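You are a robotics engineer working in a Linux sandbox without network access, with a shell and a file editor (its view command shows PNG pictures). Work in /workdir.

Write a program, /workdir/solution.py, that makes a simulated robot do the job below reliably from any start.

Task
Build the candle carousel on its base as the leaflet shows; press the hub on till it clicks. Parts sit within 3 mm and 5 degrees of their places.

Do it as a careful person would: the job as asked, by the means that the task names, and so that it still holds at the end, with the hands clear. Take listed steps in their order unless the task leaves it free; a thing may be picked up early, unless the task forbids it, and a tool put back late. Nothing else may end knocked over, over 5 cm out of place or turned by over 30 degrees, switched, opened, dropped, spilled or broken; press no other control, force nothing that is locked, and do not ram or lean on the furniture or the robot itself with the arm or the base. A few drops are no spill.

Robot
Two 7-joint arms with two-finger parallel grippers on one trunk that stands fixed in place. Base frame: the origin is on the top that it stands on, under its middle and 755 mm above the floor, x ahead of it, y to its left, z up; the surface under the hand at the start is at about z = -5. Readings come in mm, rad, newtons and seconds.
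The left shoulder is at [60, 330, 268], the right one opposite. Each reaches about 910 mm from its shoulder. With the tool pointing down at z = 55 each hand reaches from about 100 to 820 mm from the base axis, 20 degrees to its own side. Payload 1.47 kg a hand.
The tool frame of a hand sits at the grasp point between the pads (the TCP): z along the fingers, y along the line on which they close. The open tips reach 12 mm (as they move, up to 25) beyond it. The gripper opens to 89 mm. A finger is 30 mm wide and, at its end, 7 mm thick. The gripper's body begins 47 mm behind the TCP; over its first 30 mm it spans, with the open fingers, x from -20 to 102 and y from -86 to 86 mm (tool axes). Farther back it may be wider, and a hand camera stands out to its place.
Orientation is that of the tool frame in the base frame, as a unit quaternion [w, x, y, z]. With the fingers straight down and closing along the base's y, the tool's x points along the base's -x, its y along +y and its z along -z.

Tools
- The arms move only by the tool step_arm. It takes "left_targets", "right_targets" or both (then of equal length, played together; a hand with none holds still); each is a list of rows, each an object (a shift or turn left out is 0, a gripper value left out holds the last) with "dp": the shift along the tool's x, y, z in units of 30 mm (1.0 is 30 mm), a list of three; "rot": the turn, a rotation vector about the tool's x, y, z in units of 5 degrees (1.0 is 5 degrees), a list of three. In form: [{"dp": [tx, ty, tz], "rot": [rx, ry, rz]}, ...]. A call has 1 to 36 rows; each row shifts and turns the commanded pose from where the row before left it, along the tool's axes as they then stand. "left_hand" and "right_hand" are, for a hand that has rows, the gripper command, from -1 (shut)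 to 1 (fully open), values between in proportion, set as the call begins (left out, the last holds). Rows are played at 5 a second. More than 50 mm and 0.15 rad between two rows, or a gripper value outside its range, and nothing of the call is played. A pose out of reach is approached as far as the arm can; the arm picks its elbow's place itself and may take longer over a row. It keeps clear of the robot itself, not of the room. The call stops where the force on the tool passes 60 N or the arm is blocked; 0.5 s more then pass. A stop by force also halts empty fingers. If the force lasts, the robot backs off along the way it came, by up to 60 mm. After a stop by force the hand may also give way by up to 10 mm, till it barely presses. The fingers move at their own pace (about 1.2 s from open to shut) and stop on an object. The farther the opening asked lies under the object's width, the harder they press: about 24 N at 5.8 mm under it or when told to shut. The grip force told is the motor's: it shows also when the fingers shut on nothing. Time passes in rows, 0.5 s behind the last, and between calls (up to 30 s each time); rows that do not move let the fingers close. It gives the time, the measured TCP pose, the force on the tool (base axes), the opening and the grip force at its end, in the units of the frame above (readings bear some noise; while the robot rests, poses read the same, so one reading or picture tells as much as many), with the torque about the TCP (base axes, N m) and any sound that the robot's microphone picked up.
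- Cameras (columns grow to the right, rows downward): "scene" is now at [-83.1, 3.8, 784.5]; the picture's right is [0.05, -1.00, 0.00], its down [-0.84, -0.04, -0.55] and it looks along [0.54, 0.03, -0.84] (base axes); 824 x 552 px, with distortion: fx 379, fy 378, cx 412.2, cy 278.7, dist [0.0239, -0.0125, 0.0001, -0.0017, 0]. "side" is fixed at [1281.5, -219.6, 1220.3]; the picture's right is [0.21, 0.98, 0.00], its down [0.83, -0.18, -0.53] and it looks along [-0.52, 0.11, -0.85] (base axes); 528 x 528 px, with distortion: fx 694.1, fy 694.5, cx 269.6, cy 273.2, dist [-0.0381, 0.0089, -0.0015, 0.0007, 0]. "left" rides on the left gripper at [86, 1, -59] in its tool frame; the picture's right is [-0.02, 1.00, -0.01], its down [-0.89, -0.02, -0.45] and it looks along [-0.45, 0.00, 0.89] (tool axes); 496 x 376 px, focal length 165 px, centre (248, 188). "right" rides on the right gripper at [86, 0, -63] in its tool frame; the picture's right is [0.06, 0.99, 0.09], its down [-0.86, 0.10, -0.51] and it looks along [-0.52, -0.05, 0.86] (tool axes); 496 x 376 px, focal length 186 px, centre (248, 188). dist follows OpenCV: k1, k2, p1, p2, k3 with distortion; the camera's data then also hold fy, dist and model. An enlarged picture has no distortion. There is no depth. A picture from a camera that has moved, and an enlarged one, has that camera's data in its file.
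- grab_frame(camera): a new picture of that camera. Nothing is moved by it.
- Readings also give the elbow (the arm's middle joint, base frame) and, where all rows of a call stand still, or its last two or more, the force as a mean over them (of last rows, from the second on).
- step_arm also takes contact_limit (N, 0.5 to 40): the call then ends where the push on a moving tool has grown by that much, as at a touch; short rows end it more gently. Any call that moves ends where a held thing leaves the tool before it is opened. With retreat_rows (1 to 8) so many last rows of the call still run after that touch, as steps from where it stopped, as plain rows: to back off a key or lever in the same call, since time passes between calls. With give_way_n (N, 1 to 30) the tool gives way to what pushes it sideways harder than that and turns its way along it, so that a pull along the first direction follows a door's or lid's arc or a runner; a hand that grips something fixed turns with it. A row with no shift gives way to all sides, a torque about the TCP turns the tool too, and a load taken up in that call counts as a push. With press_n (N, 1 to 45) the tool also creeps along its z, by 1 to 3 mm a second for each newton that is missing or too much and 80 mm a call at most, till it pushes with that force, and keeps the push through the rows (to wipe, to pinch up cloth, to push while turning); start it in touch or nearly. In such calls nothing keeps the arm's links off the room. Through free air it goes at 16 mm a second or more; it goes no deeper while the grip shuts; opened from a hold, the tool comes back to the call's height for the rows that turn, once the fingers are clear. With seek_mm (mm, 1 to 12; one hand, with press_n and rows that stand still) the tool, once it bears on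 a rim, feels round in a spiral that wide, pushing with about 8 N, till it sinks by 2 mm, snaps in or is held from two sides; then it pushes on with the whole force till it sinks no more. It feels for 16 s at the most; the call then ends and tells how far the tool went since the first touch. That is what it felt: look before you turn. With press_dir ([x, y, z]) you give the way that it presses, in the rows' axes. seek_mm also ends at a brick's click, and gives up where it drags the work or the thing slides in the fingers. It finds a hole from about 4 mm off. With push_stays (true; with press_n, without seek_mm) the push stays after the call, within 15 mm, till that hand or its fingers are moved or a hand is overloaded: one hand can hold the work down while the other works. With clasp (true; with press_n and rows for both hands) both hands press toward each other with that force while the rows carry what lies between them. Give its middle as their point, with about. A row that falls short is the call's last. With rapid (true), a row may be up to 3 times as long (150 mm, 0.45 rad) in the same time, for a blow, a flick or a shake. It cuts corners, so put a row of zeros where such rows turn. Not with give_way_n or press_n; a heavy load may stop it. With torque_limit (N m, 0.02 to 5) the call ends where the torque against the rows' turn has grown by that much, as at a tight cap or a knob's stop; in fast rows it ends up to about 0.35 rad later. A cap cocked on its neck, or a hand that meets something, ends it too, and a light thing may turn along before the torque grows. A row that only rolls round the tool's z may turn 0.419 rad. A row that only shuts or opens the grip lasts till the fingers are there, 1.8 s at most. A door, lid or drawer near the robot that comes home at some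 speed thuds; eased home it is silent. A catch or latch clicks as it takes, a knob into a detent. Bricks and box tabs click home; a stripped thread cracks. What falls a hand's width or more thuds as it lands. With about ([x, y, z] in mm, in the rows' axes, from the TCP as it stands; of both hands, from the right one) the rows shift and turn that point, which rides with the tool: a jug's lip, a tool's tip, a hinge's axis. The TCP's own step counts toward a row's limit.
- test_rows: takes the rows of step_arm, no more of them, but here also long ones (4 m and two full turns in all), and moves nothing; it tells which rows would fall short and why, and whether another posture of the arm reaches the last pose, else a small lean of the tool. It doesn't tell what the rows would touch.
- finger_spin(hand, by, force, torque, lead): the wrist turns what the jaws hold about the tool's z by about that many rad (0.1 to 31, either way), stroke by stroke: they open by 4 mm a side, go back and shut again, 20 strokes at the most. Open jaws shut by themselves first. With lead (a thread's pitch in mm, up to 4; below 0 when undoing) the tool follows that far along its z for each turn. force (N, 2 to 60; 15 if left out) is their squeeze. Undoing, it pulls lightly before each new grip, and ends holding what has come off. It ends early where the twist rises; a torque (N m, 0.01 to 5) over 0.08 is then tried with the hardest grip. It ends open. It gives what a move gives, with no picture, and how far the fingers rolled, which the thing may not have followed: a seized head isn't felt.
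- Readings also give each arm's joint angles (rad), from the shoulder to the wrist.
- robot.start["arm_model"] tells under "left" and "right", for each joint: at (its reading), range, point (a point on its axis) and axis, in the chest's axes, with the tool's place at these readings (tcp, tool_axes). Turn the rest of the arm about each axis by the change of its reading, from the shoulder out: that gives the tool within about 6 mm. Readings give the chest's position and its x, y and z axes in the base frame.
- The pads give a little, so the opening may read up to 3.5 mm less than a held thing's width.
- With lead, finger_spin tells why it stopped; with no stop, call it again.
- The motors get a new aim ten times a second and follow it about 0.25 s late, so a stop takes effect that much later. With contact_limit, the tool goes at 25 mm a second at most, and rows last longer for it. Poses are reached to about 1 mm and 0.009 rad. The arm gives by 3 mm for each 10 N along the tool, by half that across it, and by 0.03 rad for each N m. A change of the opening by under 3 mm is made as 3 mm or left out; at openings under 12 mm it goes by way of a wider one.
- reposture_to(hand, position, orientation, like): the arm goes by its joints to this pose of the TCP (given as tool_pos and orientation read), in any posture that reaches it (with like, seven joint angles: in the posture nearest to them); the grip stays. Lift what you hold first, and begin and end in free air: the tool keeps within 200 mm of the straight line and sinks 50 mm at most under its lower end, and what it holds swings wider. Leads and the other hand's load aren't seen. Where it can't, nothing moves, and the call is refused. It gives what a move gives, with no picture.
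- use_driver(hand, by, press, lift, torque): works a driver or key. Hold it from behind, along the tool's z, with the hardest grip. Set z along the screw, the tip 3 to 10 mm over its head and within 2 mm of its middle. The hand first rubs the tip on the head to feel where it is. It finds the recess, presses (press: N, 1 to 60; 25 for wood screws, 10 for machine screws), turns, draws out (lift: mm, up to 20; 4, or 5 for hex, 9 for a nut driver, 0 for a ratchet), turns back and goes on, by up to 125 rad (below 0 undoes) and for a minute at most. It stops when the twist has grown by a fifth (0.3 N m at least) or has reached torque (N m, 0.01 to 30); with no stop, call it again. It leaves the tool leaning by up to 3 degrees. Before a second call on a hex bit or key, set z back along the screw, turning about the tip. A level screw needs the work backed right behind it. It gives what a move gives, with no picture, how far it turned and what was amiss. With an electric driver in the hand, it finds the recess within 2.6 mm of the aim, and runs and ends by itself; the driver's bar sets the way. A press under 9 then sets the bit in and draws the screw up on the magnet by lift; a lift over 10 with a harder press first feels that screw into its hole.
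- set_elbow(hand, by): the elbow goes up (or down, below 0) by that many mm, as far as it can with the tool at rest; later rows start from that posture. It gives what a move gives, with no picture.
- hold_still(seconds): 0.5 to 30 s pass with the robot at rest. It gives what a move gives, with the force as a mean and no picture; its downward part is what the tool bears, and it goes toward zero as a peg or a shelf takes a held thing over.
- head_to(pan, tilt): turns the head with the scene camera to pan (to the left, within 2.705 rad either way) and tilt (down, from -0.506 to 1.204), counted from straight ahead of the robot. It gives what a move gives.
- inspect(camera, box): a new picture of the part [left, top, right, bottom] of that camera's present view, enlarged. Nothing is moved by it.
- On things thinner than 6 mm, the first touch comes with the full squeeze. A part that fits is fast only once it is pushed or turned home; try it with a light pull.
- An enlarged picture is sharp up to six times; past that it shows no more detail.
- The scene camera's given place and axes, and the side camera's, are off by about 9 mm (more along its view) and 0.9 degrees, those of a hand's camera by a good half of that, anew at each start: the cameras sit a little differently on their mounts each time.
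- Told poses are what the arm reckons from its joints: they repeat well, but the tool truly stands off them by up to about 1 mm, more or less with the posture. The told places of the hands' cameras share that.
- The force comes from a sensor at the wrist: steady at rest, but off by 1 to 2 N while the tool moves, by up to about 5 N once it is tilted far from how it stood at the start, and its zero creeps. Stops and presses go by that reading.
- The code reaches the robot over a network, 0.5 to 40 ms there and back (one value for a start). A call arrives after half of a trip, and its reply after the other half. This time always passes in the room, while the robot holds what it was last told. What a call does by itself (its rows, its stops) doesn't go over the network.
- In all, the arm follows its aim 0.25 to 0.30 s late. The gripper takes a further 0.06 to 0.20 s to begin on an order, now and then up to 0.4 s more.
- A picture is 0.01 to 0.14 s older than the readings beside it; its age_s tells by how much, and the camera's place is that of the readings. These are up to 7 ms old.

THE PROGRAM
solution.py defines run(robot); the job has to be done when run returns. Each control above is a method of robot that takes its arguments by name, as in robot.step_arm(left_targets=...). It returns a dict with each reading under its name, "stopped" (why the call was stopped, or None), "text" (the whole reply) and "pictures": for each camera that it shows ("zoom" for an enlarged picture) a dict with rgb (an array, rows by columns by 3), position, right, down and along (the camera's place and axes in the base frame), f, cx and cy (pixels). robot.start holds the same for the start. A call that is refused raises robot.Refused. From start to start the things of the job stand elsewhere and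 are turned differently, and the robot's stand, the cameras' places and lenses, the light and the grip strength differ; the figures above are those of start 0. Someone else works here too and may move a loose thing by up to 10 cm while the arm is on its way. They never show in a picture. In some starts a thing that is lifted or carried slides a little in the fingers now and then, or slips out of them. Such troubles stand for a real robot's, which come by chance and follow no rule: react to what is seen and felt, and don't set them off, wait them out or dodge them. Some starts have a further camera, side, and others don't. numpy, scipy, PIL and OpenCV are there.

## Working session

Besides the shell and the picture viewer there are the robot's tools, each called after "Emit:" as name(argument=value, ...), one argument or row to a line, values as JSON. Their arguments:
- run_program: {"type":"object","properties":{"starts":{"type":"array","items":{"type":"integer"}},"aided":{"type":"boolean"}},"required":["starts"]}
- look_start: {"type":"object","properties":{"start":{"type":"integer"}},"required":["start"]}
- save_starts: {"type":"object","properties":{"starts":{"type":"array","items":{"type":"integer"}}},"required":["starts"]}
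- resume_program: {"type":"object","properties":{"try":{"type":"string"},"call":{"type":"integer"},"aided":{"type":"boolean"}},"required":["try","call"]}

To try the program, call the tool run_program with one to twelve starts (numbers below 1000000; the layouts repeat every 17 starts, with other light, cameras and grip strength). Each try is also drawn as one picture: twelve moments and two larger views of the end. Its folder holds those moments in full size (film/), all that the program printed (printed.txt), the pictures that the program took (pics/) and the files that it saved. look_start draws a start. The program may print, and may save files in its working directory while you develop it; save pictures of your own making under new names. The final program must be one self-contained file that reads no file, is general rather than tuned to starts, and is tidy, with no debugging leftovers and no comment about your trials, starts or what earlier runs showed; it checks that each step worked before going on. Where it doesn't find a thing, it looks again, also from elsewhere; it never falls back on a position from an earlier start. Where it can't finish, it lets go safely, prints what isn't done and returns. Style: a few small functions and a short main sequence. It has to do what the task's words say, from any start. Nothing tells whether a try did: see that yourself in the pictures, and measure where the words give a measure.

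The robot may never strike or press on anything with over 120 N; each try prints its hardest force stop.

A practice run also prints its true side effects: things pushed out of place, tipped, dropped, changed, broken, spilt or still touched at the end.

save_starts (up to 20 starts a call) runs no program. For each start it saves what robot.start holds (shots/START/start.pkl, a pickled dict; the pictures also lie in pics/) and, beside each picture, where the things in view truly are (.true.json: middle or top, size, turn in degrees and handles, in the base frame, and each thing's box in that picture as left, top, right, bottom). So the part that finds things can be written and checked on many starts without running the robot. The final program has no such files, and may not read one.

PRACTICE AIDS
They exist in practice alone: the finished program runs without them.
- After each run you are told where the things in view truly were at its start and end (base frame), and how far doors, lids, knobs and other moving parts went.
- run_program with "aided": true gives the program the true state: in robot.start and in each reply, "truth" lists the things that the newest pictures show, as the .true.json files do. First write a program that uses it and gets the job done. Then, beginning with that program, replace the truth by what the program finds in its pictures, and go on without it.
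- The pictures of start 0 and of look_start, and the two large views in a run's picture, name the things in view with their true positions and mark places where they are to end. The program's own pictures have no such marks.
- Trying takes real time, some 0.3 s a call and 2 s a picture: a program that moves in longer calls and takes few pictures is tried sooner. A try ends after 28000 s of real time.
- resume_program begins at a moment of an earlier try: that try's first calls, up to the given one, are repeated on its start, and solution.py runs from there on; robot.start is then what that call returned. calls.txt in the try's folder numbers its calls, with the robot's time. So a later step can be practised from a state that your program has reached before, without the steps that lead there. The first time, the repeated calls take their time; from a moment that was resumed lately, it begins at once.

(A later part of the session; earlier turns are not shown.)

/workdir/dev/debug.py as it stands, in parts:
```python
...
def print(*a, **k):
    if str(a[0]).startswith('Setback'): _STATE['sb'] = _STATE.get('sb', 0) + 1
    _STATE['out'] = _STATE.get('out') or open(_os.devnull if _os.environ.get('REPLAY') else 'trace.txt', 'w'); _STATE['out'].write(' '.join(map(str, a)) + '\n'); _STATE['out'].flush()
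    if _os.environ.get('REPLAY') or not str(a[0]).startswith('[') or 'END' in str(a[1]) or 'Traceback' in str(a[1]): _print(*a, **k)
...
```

Emit:
resume_program(
  try="048_start375",
  call=471,
)

```text
start 375: the program ran to its end; ended at 661 s after 3 calls; force stops 0; side effects: car hub is still touched; picture: runs/049_start375/film.png
truly, at the start (base frame, mm): carousel base middle [513.0, -173.0, 36.0], turned 81.0 degrees; carousel turntable middle [522.0, 174.0, 80.0], turned -180.0 degrees; carousel fir middle [542.0, -24.0, 48.0], turned 101.0 degrees; carousel snowman middle [502.0, 51.0, 43.0], turned -129.0 degrees; tealight middle [602.0, -1.0, 22.0], turned 107.0 degrees; carousel post middle [451.0, 10.0, 77.0], turned -43.0 degrees; tealight middle [618.0, 109.0, 22.0], turned -147.0 degrees; carousel post middle [461.0, 79.0, 77.0], turned 82.0 degrees; carousel beam middle [668.0, 40.0, 25.0], turned -101.0 degrees; carousel vane middle [595.0, -383.0, 29.0], turned -98.0 degrees; carousel vane middle [506.0, -370.0, 29.0], turned -98.0 degrees; carousel vane middle [417.0, -356.0, 29.0], turned -98.0 degrees; carousel vane middle [574.0, -526.0, 29.0], turned -98.0 degrees; carousel vane middle [485.0, -513.0, 29.0], turned -98.0 degrees; carousel vane middle [396.0, -500.0, 29.0], turned -98.0 degrees; vane hub middle [702.0, 238.0, 37.0], turned 161.0 degrees
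truly, at the end (base frame, mm): carousel base middle [513.0, -173.0, 36.0], turned 81.0 degrees; carousel turntable middle [515.0, -175.0, 112.0], turned 81.0 degrees; carousel fir middle [509.0, -207.0, 81.0], turned 24.0 degrees; carousel snowman middle [519.0, -140.0, 77.0], turned -20.0 degrees; tealight middle [587.0, -184.0, 40.0], turned 101.0 degrees; carousel post middle [525.0, -105.0, 92.0], turned 167.0 degrees; tealight middle [440.0, -162.0, 40.0], turned -4.0 degrees; carousel post middle [503.0, -243.0, 92.0], turned -64.0 degrees; carousel beam middle [515.0, -175.0, 148.0], turned -99.0 degrees; carousel vane middle [595.0, -383.0, 29.0], turned -98.0 degrees; carousel vane middle [506.0, -370.0, 29.0], turned -98.0 degrees; carousel vane middle [417.0, -356.0, 29.0], turned -98.0 degrees; carousel vane middle [574.0, -526.0, 29.0], turned -98.0 degrees; carousel vane middle [485.0, -513.0, 29.0], turned -98.0 degrees; carousel vane middle [396.0, -500.0, 29.0], turned -98.0 degrees; vane hub middle [516.0, -177.0, 190.0], turned -158.0 degrees
t angles: [0.864, 0.567, -0.016, 1.37, -0.049, 0.998, 0.209]
left_elbow: [192.1, 176.9, 487.1]
right_tool_pos: [442.9, -334.5, 887.7]
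right_orientation: [-0.124, 0.793, 0.043, 0.595]
right_force: [-0.3, 0.0, 0.1]
right_mean force: [-0.3, 0.05, 0.06]
right_moment: [-0.01, 0.0, -0.01]
right_finger_gap: 46.8
right_grasp_force: 0.2
right_joint angles: [0.695, -0.302, -0.494, 0.906, 0.0, 1.201, 0.005]
right_elbow: [43.0, -376.9, 562.1]
chest position: [0.0, 0.2, 267.9]
chest axes: [[1.0, 0.0, 0.0], [0.0, 1.0, 0.0], [0.0, 0.0, 1.0]]
head pan, tilt: [-0.101, 1.051]
[[ 0.76921231 -0.61531384  0.17234068]
 [-0.60307237 -0.78822259 -0.1225107 ]
 [ 0.21122535 -0.00969716 -0.97738929]]
----- 15 None
t: 659.3
left_tool_pos: [512.3, -172.9, 210.8]
left_orientation: [0.034, 0.939, -0.324, 0.109]
left_force: [-1.5, 1.2, 13.3]
left_mean force: [-1.33, 1.13, 10.34]
left_moment: [0.06, 0.01, 0.02]
left_finger_gap: 16.7
left_grasp_force: 27.3
left_joint angles: [0.864, 0.562, -0.016, 1.384, -0.051, 0.974, 0.211]
left_elbow: [191.0, 178.1, 487.9]
right_tool_pos: [442.8, -334.4, 887.8]
right_orientation: [-0.124, 0.793, 0.043, 0.595]
right_force: [-0.2, 0.2, 0.1]
right_mean force: [-0.28, 0.02, 0.05]
right_moment: [-0.02, 0.0, -0.04]
right_finger_gap: 46.8
right_grasp_force: 0.0
right_joint angles: [0.695, -0.302, -0.494, 0.906, 0.0, 1.201, 0.005]
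right_elbow: [43.0, -376.9, 562.1]
left joints allow a turn about the tool's z of: [3.491, -3.142]
chest position: [0.0, 0.2, 267.9]
chest axes: [[1.0, 0.0, 0.0002], [0.0, 1.0, -0.0001], [-0.0002, 0.0001, 1.0]]
head pan, tilt: [-0.101, 1.051]
----- 25 None
t: 661.0
left_tool_pos: [513.7, -174.5, 209.9]
left_orientation: [0.036, 0.939, -0.324, 0.115]
left_force: [-2.1, 2.0, 23.3]
left_mean force: [-1.94, 2.07, 20.67]
left_moment: [0.07, 0.02, 0.02]
left_finger_gap: 16.7
left_grasp_force: 27.4
left_joint angles: [0.864, 0.562, -0.016, 1.393, -0.052, 0.953, 0.213]
left_elbow: [191.0, 178.1, 487.9]
right_tool_pos: [442.6, -334.3, 887.9]
right_orientation: [-0.124, 0.793, 0.043, 0.595]
right_force: [-0.3, 0.0, 0.1]
right_mean force: [-0.29, 0.02, 0.07]
right_moment: [0.0, -0.01, -0.01]
right_finger_gap: 46.8
right_grasp_force: 0.0
right_joint angles: [0.695, -0.302, -0.494, 0.906, 0.0, 1.201, 0.005]
right_elbow: [43.0, -376.9, 562.1]
left joints allow a turn about the tool's z of: [3.491, -3.142]
chest position: [-0.1, 0.2, 267.9]
chest axes: [[1.0, 0.0, 0.0004], [0.0, 1.0, -0.0001], [-0.0004, 0.0001, 1.0]]
head pan, tilt: [-0.101, 1.051]
```

```bash
cd /workdir; ls -la dev/final_048.py; md5sum dev/final_048.py; cat > solution.py <<'EOF'
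import numpy as np
from scipy.spatial.transform import Rotation
def run(robot):
    s = robot.hold_still(seconds=0.5)
    print(s['left_tool_pos'], s['left_orientation'])
    for f in 15, 25, 33, 40, 45:
        w,x,y,z = s['left_orientation']
        R = Rotation.from_quat([x,y,z,w]).as_matrix()
        s = r = robot.step_arm(left_targets=[{}]*6, press_n=f, press_dir=(-R[2,:3]).tolist())
        print('-----', f, r['stopped'], r['t'], r['left_tool_pos'], r['left_orientation'], r['left_force'], r['left_moment'], r['left_finger_gap'])
        print([l for l in r['text'].splitlines() if not l.startswith(('left', 'right', 'chest', 'head', 't:'))])
EOF
```

```text
-rw-r--r-- 1 agent agent 102606 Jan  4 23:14 dev/final_048.py
e997a9b25922fecc0365942bf2206f50  dev/final_048.py
```

Emit:
resume_program(
  try="048_start375",
  call=471,
)

```text
start 375: the program ran to its end; ended at 667 s after 6 calls; force stops 0; side effects: car hub is still touched; picture: runs/050_start375/film.png
truly, at the start (base frame, mm): carousel base middle [513.0, -173.0, 36.0], turned 81.0 degrees; carousel turntable middle [522.0, 174.0, 80.0], turned -180.0 degrees; carousel fir middle [542.0, -24.0, 48.0], turned 101.0 degrees; carousel snowman middle [502.0, 51.0, 43.0], turned -129.0 degrees; tealight middle [602.0, -1.0, 22.0], turned 107.0 degrees; carousel post middle [451.0, 10.0, 77.0], turned -43.0 degrees; tealight middle [618.0, 109.0, 22.0], turned -147.0 degrees; carousel post middle [461.0, 79.0, 77.0], turned 82.0 degrees; carousel beam middle [668.0, 40.0, 25.0], turned -101.0 degrees; carousel vane middle [595.0, -383.0, 29.0], turned -98.0 degrees; carousel vane middle [506.0, -370.0, 29.0], turned -98.0 degrees; carousel vane middle [417.0, -356.0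, 29.0], turned -98.0 degrees; carousel vane middle [574.0, -526.0, 29.0], turned -98.0 degrees; carousel vane middle [485.0, -513.0, 29.0], turned -98.0 degrees; carousel vane middle [396.0, -500.0, 29.0], turned -98.0 degrees; vane hub middle [702.0, 238.0, 37.0], turned 161.0 degrees
truly, at the end (base frame, mm): carousel base middle [516.0, -176.0, 36.0], turned 81.0 degrees; carousel turntable middle [518.0, -178.0, 112.0], turned 81.0 degrees; carousel fir middle [512.0, -210.0, 81.0], turned 24.0 degrees; carousel snowman middle [522.0, -143.0, 78.0], turned -20.0 degrees; tealight middle [589.0, -187.0, 40.0], turned 101.0 degrees; carousel post middle [528.0, -108.0, 92.0], turned 167.0 degrees; tealight middle [443.0, -165.0, 40.0], turned -4.0 degrees; carousel post middle [506.0, -246.0, 92.0], turned -64.0 degrees; carousel beam middle [519.0, -179.0, 148.0], turned -99.0 degrees; carousel vane middle [595.0, -383.0, 29.0], turned -98.0 degrees; carousel vane middle [506.0, -370.0, 29.0], turned -98.0 degrees; carousel vane middle [417.0, -356.0, 29.0], turned -98.0 degrees; carousel vane middle [574.0, -526.0, 29.0], turned -98.0 degrees; carousel vane middle [485.0, -513.0, 29.0], turned -98.0 degrees; carousel vane middle [396.0, -500.0, 29.0], turned -98.0 degrees; vane hub middle [520.0, -181.0, 189.0], turned -158.0 degrees
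[510.9, -171.5, 210.9] [0.03, 0.94, -0.324, 0.102]
----- 15 None 659.3 [512.3, -172.9, 210.8] [0.034, 0.939, -0.324, 0.109] [-1.5, 1.2, 13.3] [0.06, 0.01, 0.02] 16.7
[]
----- 25 None 661.0 [513.5, -174.2, 209.9] [0.036, 0.939, -0.324, 0.115] [-2.0, 1.9, 23.0] [0.05, 0.0, 0.01] 16.7
[]
----- 33 None 662.8 [513.9, -174.5, 209.8] [0.037, 0.938, -0.324, 0.116] [-3.9, 4.0, 32.9] [0.27, 0.14, 0.01] 16.7
[]
----- 40 stopped in row 6 (left hand): the arm was blocked; the commanded pose is now the measured one 665.0 [513.6, -174.7, 208.8] [0.035, 0.939, -0.324, 0.113] [-1.6, 1.1, 1.4] [0.2, 0.13, 0.02] 16.7
['heard: snap', 'stops so far: 1', 'stopped in row 6 (left hand): the arm was blocked; the commanded pose is now the measured one']
----- 45 None 666.8 [517.3, -177.8, 209.0] [0.037, 0.938, -0.322, 0.122] [-8.1, 8.3, 38.8] [0.99, 0.65, 0.06] 16.7
['stops so far: 1']
```

```bash
cd /workdir; cp dev/final_048.py solution.py; cat dev/debug.py; cat dev/build.sh; ls dev; cat dev/faults.py 2>/dev/null
```

```text
# ======== DEV ONLY ========
import pickle as _pk, time as _tm, traceback as _tb, sys as _sys, os as _os
np.set_printoptions(precision=2, suppress=True, linewidth=200)
_LOG, _T0, _N, _STATE = [], _tm.time(), [0], {}
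def _say(*a): print(f'[{_N[0]}]', *a, flush=True)
def _keep(x):
    if not _os.environ.get('REPLAY'):
        with open(f'log{_N[0] // 100:02d}.pk', 'ab') as f: _pk.dump(x, f)
class _Spy:
    def __init__(s, r): s._r = r; s.start = r.start; s.Refused = r.Refused
    def __getattr__(s, n):
        def call(**k):
            try: rep = getattr(s._r, n)(**k)
            except s.Refused as e:
                _keep((n, k, e.args)); _say('REFUSED', n, str(e)[:200]); raise
            _N[0] += 1
            small = dict(rep); small['pictures'] = {c: dict(p, rgb=cv2.imencode('.png', p['rgb'])[1]) for c, p in (rep.get('pictures') or {}).items()}
            _keep((n, k, small))
            if 't' in rep: _STATE['last'] = rep
            extra = [l for l in rep.get('text', '').split('\n') if l.startswith(('heard', 'stopped')) and 'as much as was asked' not in l]
            if extra: _say('   !', n, ' | '.join(extra)[:260])
            return rep
        return call
def _draw(view, things, others):
    im = view.rgb[:, :, ::-1].copy()
    for t in things:
        if (t.middle - view.eye) @ view.pose[:3, 2] < 5: continue
        m = Match(t, view, 0.8, others)
        if not len(m.points): continue
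        for u, v in zip(view.project(m.points), m.pull(np.zeros(len(m.points)))[1]):
            x, y = u.round().astype(int); im[y:y + 1, x:x + 1] = (255, 255, 0) if v > .4 else (255, 0, 255)
    return cv2.resize(im, (int(im.shape[1] * 376 / im.shape[0]), 376), interpolation=cv2.INTER_AREA)
def _pic(name, views, things, others):
    if _os.environ.get('NOPIC'): return
    cv2.imwrite(f'd{_N[0]:04d}_{name}.jpg', np.hstack([_draw(v, things, others) for v in views]), [1, 93])
def _desc(t):
    e = Rotation.from_matrix(t.pose[:3, :3]).as_euler('ZYX', degrees=True)
    return f'{t.kind} {t.middle.round(1)} ypr{e.round(1)} s{t.score:.2f}'
def _tw(p): return f'{p[:3,3].round(2)} {np.degrees(rotation_vector(p)).round(2)}'
def _after(name):
    def deco(g):
        f = globals()[name]
        def w(*a, **k):
            t = _tm.process_time(); r = f(*a, **k); _STATE['dt'] = _tm.process_time() - t; g(r, *a, **k); return r
        globals()[name] = w
    return deco
@_after('calibrate')
def _(r, shop, arm, *a): _say('calibrated', arm.side, _tw(arm.camera.mount), _desc(shop.the('base')))
@_after('take_stock')
def _(r, shop, views):
    _say('head', _tw(shop.head.mount), 'tiles', len(views), 'stock', ' '.join(f'{t.kind[:4]}{t.score:.2f}' for t in shop.things[3:]))
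    v = from_above(views, shop.floor, *TABLE, 1.0); im = v.rgb[:, :, ::-1].copy()
    for t in shop.things:
        for u in v.project(Match(t, v, 1, shop.things).points): cv2.circle(im, u.round().astype(int).tolist(), 1, (255, 0, 255), -1)
    cv2.imwrite(f'd{_N[0]:04d}_stock.jpg', np.rot90(im))
@_after('study')
def _(r, shop, guess):
    _say('study', _desc(guess), '->', _desc(r[0]) if r[0] else None, f"{_STATE['dt']:.1f}s"); _pic('study_' + guess.kind, r[1], shop.things + ([] if r[0] else [guess]), shop.things)
def _views(views): return [(cv2.imencode('.png', v.rgb)[1], v.pose, v.focal, v.centre, [(b.centres, b.radii) for b in v.blockers]) for v in views]
def _things(shop): return [(t.kind, t.pose, t.shape.pieces if t.kind == 'mat' else None) for t in shop.things]
@_after('locate')
def _(r, shop, guess, views, *a, **k):
    if a or k: _say('  anyhow', _desc(r))
    elif not _os.environ.get('REPLAY'): _pk.dump((_views(views), _things(shop), shop.floor, (guess.kind, guess.pose), (r.pose, r.score)), open(f'case{_N[0]:04d}.pk', 'wb'))
@_after('plan_direct')
def _(r, shop, part, *a):
    if _STATE.get('pn') == _N[0]: return
    _STATE['pn'] = _N[0]
    if not r.arm: return _say('plan none', {k.side: len(v) for k, v in a[0].items()})
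    e = Rotation.from_matrix((turn('y', 180) @ r.grip.pose)[:3, :3]).as_euler('ZXY', degrees=True)
    _say(f'plan {r.cost:.1f} {r.arm.side} at{r.grip.point} spin/roll/pitch{e.round()} early{r.grip.early:.1f} lean{180 - tilt_of(r.tool):.0f}', f"{_STATE['dt']:.1f}s")
@_after('take_hold')
def _(r, shop, part, plan, *a): _say('held', _desc(part), 'gap', plan.arm.gap, 'off', (plan.arm.pose - plan.tool)[:3, 3].round(1), 'q', plan.arm.joints)
_fc = follow_carousel
def follow_carousel(shop, views, *a, **k):
    b = shop.the('base').pose; an = rotor_angle(shop) if shop.built else 0
    try: _fc(shop, views, *a, **k)
    except Astray: _pic('astray', views[:3], [shop.the('base'), *shop.built], shop.things); raise
    d = inv(b) @ shop.the('base').pose; dp = (shop.the("base").pose - b)[:3, 3]; da = rotor_angle(shop) - an if shop.built else 0
    if norm(dp) > 1.5 or abs(heading(d[:, 0])) > 1 or abs(da) > 2: _say(f'  carousel moved {dp.round(2)} {heading(d[:, 0]):.2f}', f'rotor {an:.1f}->{an + da:.1f}')
_fh = find_in_hand
def find_in_hand(shop, arm, views, *a):
    b = inv(arm.hold); r = _fh(shop, arm, views, *a); c = inv(arm.hold)
    _say(f'  in hand s{r:.2f}', [round(float(agreement(arm.load, [v], shop.things)), 2) for v in views], 'contact moved', (place_points(c, arm.grip.point) - place_points(b, arm.grip.point)).round(2), 'rot', np.degrees(rotation_vector(c @ inv(b))).round(1), 'lean', round(180 - tilt_of(arm.pose)), 'q', arm.joints)
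    _pic('hover_' + arm.load.kind, views, [arm.load, shop.the('base'), *shop.built], shop.things); return r
_li = lower_into
def lower_into(shop, arm, seat, nudges):
    g = arm.glide; goal = seat @ arm.hold
    def glide(t, pace=20.0, **k):
        s = g(t, pace, **k)
        if pace < 2: _say('    down', k['contact_limit'], 'stop' if s else 'free', (arm.pose - goal)[:3, 3].round(2), 'F', np.array(_STATE['last'][arm.side + '_force']))
        return s
    arm.glide = glide
    try: return _li(shop, arm, seat, nudges)
    finally: del arm.glide
_mf = misfit
def misfit(part, pose):
    m = _mf(part, pose)
    if .6 < m < 5: _say(f'  misfit {part.kind} {m:.2f}', (part.middle - part.copy(pose).middle).round(1), f'tilt {tilt_of(part.pose):.1f}')
    return m
_cf = confirm
def confirm(shop, part, views):
    r = _cf(shop, part, views)
    if not r or len(views) == 2: _say('confirm', part.kind, r, [round(float(agreement(part, [v], shop.things)), 2) for v in views]); _pic('confirm_' + part.kind, views, [part], shop.things)
    return r
@_after('plan_detour')
def _(r, shop, part, *a): _say('detour', round(r.cost, 1), r.arm.side, r.grip.point, f'lean{180 - tilt_of(r.tool):.0f}', f"{_STATE['dt']:.1f}s")
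@_after('find_blocker')
def _(r, shop, part): _say('blocker', r and _desc(r))
@_after('turn_rotor')
def _(r, shop, by): _say('turned rotor', round(by), '->', round(rotor_angle(shop), 1))
_print = print
def print(*a, **k):
    if str(a[0]).startswith('Setback'): _STATE['sb'] = _STATE.get('sb', 0) + 1
    _STATE['out'] = _STATE.get('out') or open(_os.devnull if _os.environ.get('REPLAY') else 'trace.txt', 'w'); _STATE['out'].write(' '.join(map(str, a)) + '\n'); _STATE['out'].flush()
    if _os.environ.get('REPLAY') or not str(a[0]).startswith('[') or 'END' in str(a[1]) or 'Traceback' in str(a[1]): _print(*a, **k)
_run = run
def run(robot):
    spy = _Spy(robot); _keep(dict(robot.start))
    try: _run(spy)
    except Exception: _say(_tb.format_exc()[-1500:])
    finally:
        _say(f'END setbacks {_STATE.get("sb", 0)} real {_tm.time() - _T0:.0f}s cpu {_tm.process_time():.0f}s sim {_STATE["last"]["t"]}')
#!/bin/bash
# build.sh [final|faults]
cd /workdir/dev
if [ "$1" = final ]; then cat src/*.py > ../solution.py; elif [ "$1" = faults ]; then cat src/*.py debug.py faults.py > ../solution.py; else cat src/*.py debug.py > ../solution.py; fi
python -m py_compile ../solution.py && wc -l ../solution.py
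all_truth.txt
big.pkl
build.sh
cal
calls.py
cast.pk
cols.pk
debug.py
e1.py
e2.py
e3.py
e4.py
e5.py
e6.py
e7.py
e8.py
e9.py
ed.py
faults.py
final_048.py
fpic.py
gapsof.py
head_cal.pkl
inhand
kleft0.npy
kleft0b.npy
kright0.npy
kright0b.npy
lay.py
lib.py
m0.png
m1.png
m1.py
m10.py
m11.py
m2.py
m3.py
m4.py
m5.py
m6.py
m7.py
m8.py
m9.py
meas.py
model.py
mont.py
o.txt
o1.txt
o2.txt
pic.py
prof.out
r1.py
r2.py
r3.py
r4.py
r5.py
r6.py
r7.py
replay.py
rot
seated
src
stock
stock_new0.pk
stock_new1.pk
stock_old0.pk
stock_old1.pk
t1.py
t10.py
t11.py
t12.py
t13.py
t14.py
t15.py
t16.py
t17.py
t18.py
t19.py
t2.py
t20.py
t21.py
t22.py
t23.py
t24.py
t25.py
t3.py
t30.py
t31.py
t32.py
t33.py
t34.py
t35.py
t36.py
t37.py
t38.py
t39.py
t4.py
t40.py
t41.py
t42.py
t43.py
t44.py
t45.py
t46.py
t47.py
t48.py
t49.py
t5.py
t50.py
t51.py
t52.py
t53.py
t54.py
t55.py
t56.py
t57.py
t58.py
t6.py
t7.py
t8.py
t8b.py
t9.py
tr.py
tt.sh
v-30.png
v.png
v2.png
v30.png
vs.py
way_033_start212.pk
way_033_start220.pk
way_034_start229.pk
way_043_start168.pk
when.py
x1.py
x30.py
x31.py
x32.py
x33.py
xlib.py

_FAULTS = {(357.2, 160.8, 331.3): {'flip': 0}, (365.6, 139.7, 340.7): {'flip': 0}, (385.2, 71.3, 357.2): {'flip': 0}}
_fp = fit_part
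def fit_part(shop, kind):
    faults = _FAULTS.get(tuple(shop.robot.start['left_tool_pos']), {})
    if 'flip' not in faults or len(shop.built) != 14: return _fp(shop, kind)
    keep = RELEASES['vane']; RELEASES['vane'] = [(0, 163, 4, 0), (0, 134, 4, 3), (0, -150, 4, 0), (0, -130, 4, 5), (-8, 115, 4, 10), (-8, 98, 3, 20), (-8, 80, 6, 25), (-8, -79, 3, 30)]
    try:
        while faults['flip'] < 4:
            faults['flip'] += 1
            part, views = find_part(shop, kind); _say('FAULT flip', _desc(part))
            if tilt_of(part.pose) > 120: break
            plan = plan_detour(shop, part, {arm: ways_to_take(shop, arm, part) for arm in shop.arms})
            pick_up(shop, part, plan, views); lay_down(shop, plan.arm)
    finally: RELEASES['vane'] = keep
    del faults['flip']; _say('FAULT done')
```

```bash
cd /workdir; cat dev/src/g_find.py
```

```text
# ---------------------------------------------------------------- finding things

TABLE = np.array([0.0, -900.0]), np.array([950.0, 650.0])
BORNE_OUT = 0.54


def picture(shop, camera, box):
    zoom = shop.robot.inspect(camera=camera.name, box=box)['pictures']['zoom']
    view = view_of(zoom, [arm.balls() for arm in shop.arms])
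    view.pose, view.rgb = pose_of(camera.bias) @ view.pose @ camera.mount, camera.balanced(view.rgb)
    return view


def hand_picture(shop, arm, point, radius):
    arm.rest()
    return picture(shop, arm.camera, arm.camera.box_round(arm.pose, point, radius))


def head_picture(shop, point, radius):
    return picture(shop, shop.head, shop.head.box_round(STILL, point, radius))


def head_tiles(shop, margin=170):
    """Enlarged pictures from the head that cover the mat and so much of the table round it."""
    park(shop, *shop.arms)
    mat, whole = shop.the('mat'), shop.head.whole
    border = mat.shape.corners + np.sign(mat.shape.corners) * (margin, margin, 0)
    pixels = np.clip(whole.project(place_points(mat.pose, border)), 0, whole.size)
    low, high, size = pixels.min(0), pixels.max(0), whole.size // 3
    counts = np.ceil((high - low) / (size - 6)).astype(int)
    starts = [np.linspace(a, max(a, b), n).astype(int) for a, b, n in zip(low, high - size, counts)]
    return [picture(shop, shop.head, np.r_[corner, corner + size].tolist()) for corner in itertools.product(*starts)]


def look(shop, arm, thing, radius, reach=250, earlier=(), roll_weight=0.0, steep=(15, 35, 50)):
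    """A picture by the hand camera, from a side that shows the thing well and differs from the earlier ones."""
    sides = np.array([pose_of(thing.middle) @ turn('z', round_) @ turn('y', off) @ shift(z=reach) @ turn('x', 180)
                      for off in steep for round_ in range(0, 360, 30)])
    skin = place_points(thing.pose, thing.shape.skin)
    screens = [other for other in shop.besides(thing) if other.kind not in ('mat', 'holder')]
    costs = np.array([8 * np.any([other.hides(side[:3, 3], skin) for other in screens], 0).mean()
                      + sum(max(0, 55 - degrees_between(side[:3, 2], thing.middle - view.eye)) / 8 for view in earlier)
                      for side in sides])
    cameras = (sides[:, None] @ np.array([turn('z', roll) for roll in range(0, 360, 45)])).reshape(-1, 4, 4)
    tools = cameras @ inv(arm.camera.offset)
    joints, strains = postures(shop, arm, tools)
    costs = np.repeat(costs, 8) + strains + abs(joints - arm.joints) @ (0.5, 0.5, 0.3, 0.3, 0.3, 0.3, 0.25)
    for view in earlier:
        costs += roll_weight * np.maximum(0, 2 - norm(rotation_vector(inv(view.pose) @ cameras), axis=1))
    rows = np.flatnonzero(np.isfinite(costs))
    costs[rows] += 3 * crowding(shop.gaps(*arm.hand_at(tools[rows], OPEN), shop.things) - shop.wary, 18, 10)
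    best = costs.argmin()
    if not np.isfinite(costs[best]):
        raise Setback(f'the {arm.side} hand cannot get a look at the {thing.kind}')
    travel(shop, arm, joints[best], tools[best])
    if arm.gap < OPEN - 5 and not arm.load:
        arm.set_gap(OPEN)
    return hand_picture(shop, arm, thing.middle, radius)


def find_mat(views, floor):
    above = from_above(views, floor, *TABLE, 3.0)
    mask = (likeness(above.level(1.5)[0], 'mat') > 0.8).astype(np.uint8)
    count, labels, sizes, _ = cv2.connectedComponentsWithStats(cv2.morphologyEx(mask, cv2.MORPH_OPEN, np.ones((3, 3))))
    if count < 2:
        raise Setback('the mat is not to be seen')
    areas = np.r_[0, sizes[1:, cv2.CC_STAT_AREA]]
    points = floor_grid(floor, *TABLE, 3.0)[areas[labels] > 0.15 * areas.max()]
    (x, y), (length, width), angle = cv2.minAreaRect(points[:, :2].astype(np.float32))
    if length < width:
        length, width, angle = width, length, angle + 90
    shape = Shape(('mat', box(-length / 2, length / 2, -width / 2, width / 2, -MAT_THICKNESS, 0)))
    return Thing('mat', shift(x, y, floor) @ turn('z', angle), shape)


def find_large(shop, kind, views, floor):
    """The base on the mat, or the easel that stands beside it or has fallen over, in the head's pictures."""
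    screens = [thing for thing in shop.things if thing.kind == 'easel']
    chart = Chart(views, floor, *TABLE, screens, slack=6.0)
    candidates = [thing for thing in chart.search(kind, 60, shop.the('mat').middle, 550)
                  if tilt_of(thing.pose) > 45 or (shop.off_mat(thing.middle) > 50) == (kind == 'easel')][:10]
    for thing in candidates:
        lean = tilt_of(thing.pose) / 40 + shop.wary / 20
        fit([thing], views, leeway((12, 12, min(1 + 12 * lean, 12)), (lean, lean, 12)), 12, screens)
        thing.score = agreement(thing, views, screens, 2)
        for view in views:
            view.levels.clear()
    if not any(thing.score > 0.45 for thing in candidates):
        raise Setback(f'the {kind} is not to be seen')
    return max(candidates, key=lambda thing: thing.score)


def find_easel(shop, tiles):
    whole = picture(shop, shop.head, [0, 0, *shop.head.whole.size.tolist()])
    return find_large(shop, 'easel', [whole, *tiles], shop.floor - MAT_THICKNESS)


def find_base(shop, tiles):
    found = find_large(shop, 'base', tiles, shop.floor)
    return found.copy(pose_of(found.pose[:3, 3]) @ turn('z', heading(found.pose[:, 0])))


def spot_parts(shop, views, wanted, centre, reach, least, anyhow=False):
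    """Parts of the wanted kinds that pictures from one place show besides the known things, the likeliest first."""
    low, high = centre[:2] - reach - 100, centre[:2] + reach + 100
    low, high = np.maximum(low, TABLE[0] - 50), np.minimum(high, TABLE[1] + 50)
    known = [thing for thing in shop.things if thing.kind != 'mat']
    chart = Chart(views, shop.floor, low, high, known)
    candidates = [thing for kind, count in wanted.items() if count > 0
                  for thing in chart.search(kind, 6 + 4 * count, centre, reach, anyhow)]
    del chart
    spotted = pick_out(candidates, from_above(views, shop.floor, low, high, 0.75), known, least)
    return sorted(spotted, key=lambda thing: shop.off_mat(thing.middle) / 2000 - thing.score)


def take_stock(shop, views):
    """Notes the parts that the head sees: first the plain ones, then those partly hidden if they stand upright."""
    for least, most_tilt in (0.67, 180), (0.57, 180), (0.36, 8):
        wanted = {kind: count - sum(thing.kind == kind for thing in shop.things) for kind, count in PARTS.items()}
        if not any(wanted.values()):
            break
        for thing in spot_parts(shop, views, wanted, shop.the('mat').middle, 500, least):
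            if wanted[thing.kind] > 0 and tilt_of(thing.pose) <= most_tilt:
                wanted[thing.kind] -= 1
                shop.things.append(thing)


def find_bumps(shop, views):
    """Where nothing should be put down: the grey holders on the mat, and the trestles under the beam."""
    mat, level = shop.the('mat'), shop.floor + 12
    rgb, ground = from_above(views, level, *TABLE, 3.0).rgb, floor_grid(level, *TABLE, 3.0)
    grey = likeness(rgb, 'grey') - likeness(rgb, 'mat') > 0.5
    grey &= (abs(mat.local(ground)) < mat.shape.corners.max(0) - 25)[..., :2].all(2)
    for thing in shop.besides(mat):
        grey[grey] = ~thing.shape.crossed(thing.local(views[0].eye), thing.local(ground[grey]), 1.1).any(1)
    blobs = cv2.morphologyEx(grey.astype(np.uint8), cv2.MORPH_OPEN, np.ones((3, 3)))
    count, labels = cv2.connectedComponents(blobs)
    feet = [ground[labels == label].mean(0) - (0, 0, 12) for label in range(1, count)]
    return [*(Thing('bump', pose_of(foot, mat.pose[:3, :3])) for foot in feet),
            *(Thing('trestles', beam.pose) for beam in shop.loose('beam'))]


def is_new(shop, thing):
    return all(norm(other.middle - thing.middle) > 0.4 * thing.shape.radius + 6
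               for other in shop.things if other.kind == thing.kind)


def find_peg(shop, vane, views):
    """The vane or its like upside down. Only the peg tells them apart, and one that points down may be hidden."""
    def likelihood(way):
        pegless, tip = Thing('pegless vane', way.pose), place_points(way.pose, (0, 0, -14))
        evidence = support([way], views, shop.things, 1) - support([pegless], views, shop.things, 1)
        return (max(evidence, 0) + 3 if tilt_of(way.pose) < 70 else evidence) - 6 * (tip[2] < shop.floor_at(tip) - 5)

    return max(vane, vane.copy(vane.pose @ stem_roll(180)), key=likelihood)


def find_holes(shop, part, views):
    """The round part, turned about its axis so that its holes are where they are seen."""
    ways = [part.copy(part.pose @ turn('z', angle)) for angle in range(0, PERIODS.get(part.kind, 360), 6)]
    return max(ways, key=lambda way: support([way.holes()], views, [part, *shop.things], 2.5))


def locate(shop, guess, views, anyhow=False):
    """The pose near the guess that the close views bear out best: lying as usual, or anyhow and at any height."""
    middle, candidates = guess.middle, [guess.copy()]
    levels = np.arange(shop.floor - MAT_THICKNESS, max(shop.floor + 46, middle[2]), 14)
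    for view, level in itertools.product(views, levels if anyhow else [shop.floor_at(middle)]):
        chart = Chart([view], level, middle[:2] - 220, middle[:2] + 220)
        candidates += chart.search(guess.kind, 6, middle, 25, anyhow)
    best = max(candidates, key=lambda thing: settle(thing, views, shop.things, 9) * is_new(shop, thing))
    variants = [best.copy(best.pose @ stem_roll(roll)) for roll in ((0, 180, -25, 25) if best.kind == 'vane' else (0,))]
    best = max(variants, key=lambda thing: settle(thing, views, shop.things, 4))
    if best.kind in ('vane', 'turntable', 'hub'):
        best = (find_peg if best.kind == 'vane' else find_holes)(shop, best, views)
        settle(best, views, shop.things, 2)
    return best


def refit_neighbours(shop, part, views):
    """Corrects the things near the part from the same close views, and adds the holders that they show."""
    charts = [Chart([view], shop.floor, part.middle[:2] - 220, part.middle[:2] + 220) for view in views]
    holders = [Thing('holder', bump.pose) for bump in shop.uneven if bump.kind == 'bump']
    holders += [holder for chart in charts for holder in chart.search('holder', 3, part.middle, 60)]
    for thing in [*shop.besides(part, shop.the('base'), shop.the('easel'), *shop.built), *holders]:
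        if thing.kind == 'mat':
            fit([thing], views, leeway((6, 6, 0), 0), 8, shop.things)
        elif any(view.shows(thing.middle) for view in views):
            moved = thing.copy()
            if settle(moved, views, shop.besides(thing), 8) > 0.48:
                thing.pose = moved.pose
                if thing in holders and is_new(shop, thing):
                    shop.things.append(thing)


def study(shop, guess):
    """Looks closely at a supposed part from two sides; returns it with those views if it is there."""
    if guess not in shop.things:
        shop.things.append(guess)
    arm, views = shop.arms_by_distance(guess)[0], []
    for _ in range(2):
        views.append(look(shop, arm, guess, max(75, guess.shape.radius + 30), earlier=views))
    shop.things.remove(guess)
    part = locate(shop, guess, views)
    if part.score < 0.7:
        leaning = locate(shop, guess, views, anyhow=True)
        part = leaning if leaning.score > max(part.score, BORNE_OUT) + 0.05 else part
    if part.score < BORNE_OUT or not is_new(shop, part):
        return None, views
    part.failures = guess.failures
    shop.things.append(part)
    refit_neighbours(shop, part, views)
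    return part, views


def sweep_points(shop):
    """Places all over the mat and the table round it; first those near the mat that are hidden from the head."""
    def promise(point):
        patch = floor_grid(point[2], point - 80, point + 80, 20).reshape(-1, 3)
        hidden = np.any([thing.hides(shop.head.whole.eye, patch) for thing in shop.besides(mat)], 0)
        return hidden.mean() - shop.off_mat(point) / 250

    mat = shop.the('mat')
    points = place_points(mat.pose, [(x, y, 0) for y in range(-400, 401, 200) for x in range(-500, 501, 200)])
    points = [point for point in points if point[0] > 100 and min(norm(a.shoulder - point) for a in shop.arms) < 850]
    return sorted(points, key=promise, reverse=True)


def guesses(shop, kind):
    """Where a part of the kind may be: as known, as the head now sees it, and as the hands see it."""
    base, mat = shop.the('base'), shop.the('mat')
    shop.things = shop.besides(*(part for part in shop.loose(kind) if part.failures > 1 and part.score < 0.6))
    yield from sorted(shop.loose(kind), key=lambda t: (t.failures, tilt_of(t.pose) > 8, distance(t.pose, base.pose)))
    tiles = head_tiles(shop, 400)
    for reach, anyhow in (650, False), (450, True):
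        yield from spot_parts(shop, tiles, {kind: 15}, mat.middle, reach, 0.35, anyhow)[:2]
    for point in sweep_points(shop):
        place = Thing('holder', pose_of(point))
        try:
            view = look(shop, shop.arms_by_distance(place)[0], place, 170, reach=380)
        except Setback:
            continue
        yield from spot_parts(shop, [view], {kind: 4}, point, 170, 0.48)[:1]


def find_part(shop, kind):
    for guess in guesses(shop, kind):
        try:
            part, views = study(shop, guess)
        except Setback:
            shop.things = shop.besides(guess)
            continue
        if part:
            return part, views
    raise Hopeless(f'no loose {kind} is to be seen')


def rough_fit(thing, views, errors):
    """The best of several fits that set out from all round the supposed pose."""
    tries = [thing.copy(pose_of(2 * errors[:3] * way) @ thing.pose) for way in BEVELS[::2]]
    for one in tries:
        fit([one], views, errors, 25)
    return max(tries, key=lambda one: agreement(one, views, reach=5)).pose


def calibrate(shop, arm, errors):
    """Finds how the hand camera truly sits, from several views of the base; returns where this hand has the base."""
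    base, views = shop.the('base'), []
    for reach in 330, 260, 190, 260, 190, 330:
        try:
            views.append(look(shop, arm, base, 125, reach, views, roll_weight=1.5))
        except Setback:
            continue
        if len(views) == 2:
            base.pose = rough_fit(base, views, errors)
    mount = STILL
    for reach in 22, 8, 3:
        mount = mount @ fit([base], views, errors, reach, shop.things, mount_errors=leeway((5, 5, 9), 0.7))
        if agreement(base.holes(), views, shop.things, 3) < 0.5:
            base.pose = find_holes(shop, base, views).pose
    if len(views) < 3 or min(agreement(base, [view], shop.things, 2) for view in views) < 0.45:
        raise Setback(f'the {arm.side} camera does not show the base where it should be')
    arm.camera.mount = arm.camera.mount @ mount
    return base.pose[:3, 3]


def calibrate_hands(shop):
    """Sets both hand cameras right, and makes the arms agree on where the base is."""
    base = shop.the('base')
    near, far = shop.arms_by_distance(base)
    places = calibrate(shop, near, leeway(15, (0, 0, 3))), calibrate(shop, far, leeway(1, (0, 0, 0.3)))
    if norm(np.subtract(*places)) > 4:
        raise Setback('the hands do not agree on where the base is')
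    base.pose = pose_of(np.mean(places, 0), base.pose[:3, :3])
    for arm, place in zip((near, far), places):
        arm.camera.bias += base.pose[:3, 3] - place
    shop.floor = base.pose[2, 3]


def aim_head(shop, things, view, errors, reach):
    """Corrects the head camera so that the things, whose places are known, appear where they are."""
    shop.head.mount = shop.head.mount @ fit(things, [view], leeway(0, 0), reach, shop.things, mount_errors=errors)


def calibrate_head(shop, seen):
    """Sets the head camera right, which has seen the base at that pose."""
    base = shop.the('base')
    park(shop, *shop.arms)
    view = head_picture(shop, place_points(seen, base.shape.middle), 130)
    rays = unit(place_points(inv(view.pose), [seen[:3, 3], base.pose[:3, 3]]))
    shop.head.mount = twist(np.r_[0, 0, 0, np.cross(*rays)])
    view.pose = view.pose @ shop.head.mount
    aim_head(shop, [base], view, leeway((7, 7, 12), 0.9), 8)


def find_bench(shop):
    """Finds the mat, the base and the easel as the head sees them; returns its pictures."""
    height, width, _ = shop.robot.start['pictures']['scene']['rgb'].shape
    shop.head = Camera('scene', shop.robot.inspect(camera='scene', box=[0, 0, width, height])['pictures']['zoom'])
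    shop.things, shop.wary = [find_mat([shop.head.whole], shop.floor)], WARY
    tiles = head_tiles(shop)
    shop.things.append(find_easel(shop, tiles))
    shop.things.append(find_base(shop, tiles))
    return tiles


def take_bearings(shop):
    """Finds what stands on the table, sets the cameras right by the base, and then notes the parts afresh."""
    tiles = find_bench(shop)
    take_stock(shop, tiles)
    seen = shop.the('base').pose
    calibrate_hands(shop)
    calibrate_head(shop, seen)
    for tile in tiles:
        tile.pose = tile.pose @ shop.head.mount
    shop.things, shop.wary = [find_mat(tiles, shop.floor), shop.the('base')], 0.0
    shop.things.append(find_easel(shop, tiles))
    take_stock(shop, tiles)
    shop.uneven = find_bumps(shop, tiles)


def survey(shop):
    """Takes the bearings, with the head turned otherwise if that fails."""
    for arm in shop.arms:
        arm.swing(PARKED)
    for pan, tilt in (-0.1, 1.05), (0.05, 1.0), (-0.3, 1.1), (0.2, 1.15):
        try:
            park(shop, *shop.arms)
            shop.robot.head_to(pan=pan, tilt=tilt)
            return take_bearings(shop)
        except Setback as setback:
            print(f'Setback: {setback}.')
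    raise Hopeless('the work place cannot be made out')
```

```bash
cd /workdir/runs; cat */trace.txt | grep -o 'heard: [^|]*' | sort | uniq -c | sort -rn; echo; echo snaps per run; for d in 0[34]*; do [ -f $d/trace.txt ] && echo -n "$(grep -c 'heard:.*\(snap\|click\)' $d/trace.txt) "; done; echo; grep -h 'blocked' */trace.txt | cut -c1-200 | sed 's/^\[[0-9]*\]//' | sort | uniq -c | sort -rn | head; grep -l 'heard:.*click' */trace.txt | head
```

```text
    123 heard: snap
     13 heard: thud 
      5 heard: thud

snaps per run
0 1 1 1 1 1 1 1 1 0 0 1 1 1 1 1 1 1 1 1 1 1 0 1 1 1 1 1 0 1 1 1 1 1 1 1 0 1 1 1 1 1 1 1 0 1 1 1 1 1 1 1 1 1 1 1 1 1 1 1 1 1 1 1 1 1 1 1 1 1 1 1 1 1 1 1 1 1 1 1 1 0 1 1 1 0 1 1 1 1 1 1 1 1 1 1 1 1 1 1 1 1 1 1 1 1 1 1 1 1 1 
      1     ! step_arm stopped in row 6 (right hand): the arm was blocked (upper arm on something outside); the commanded pose is now the measured one
      1     ! step_arm stopped in row 3 (right hand): the arm was blocked (upper arm on something outside); the commanded pose is now the measured one
      1     ! step_arm stopped in row 2 (right hand): the arm was blocked (upper arm on something outside); the commanded pose is now the measured one
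      1     ! step_arm stopped in row 1 (right hand): the arm was blocked (upper arm on something outside); the commanded pose is now the measured one
```

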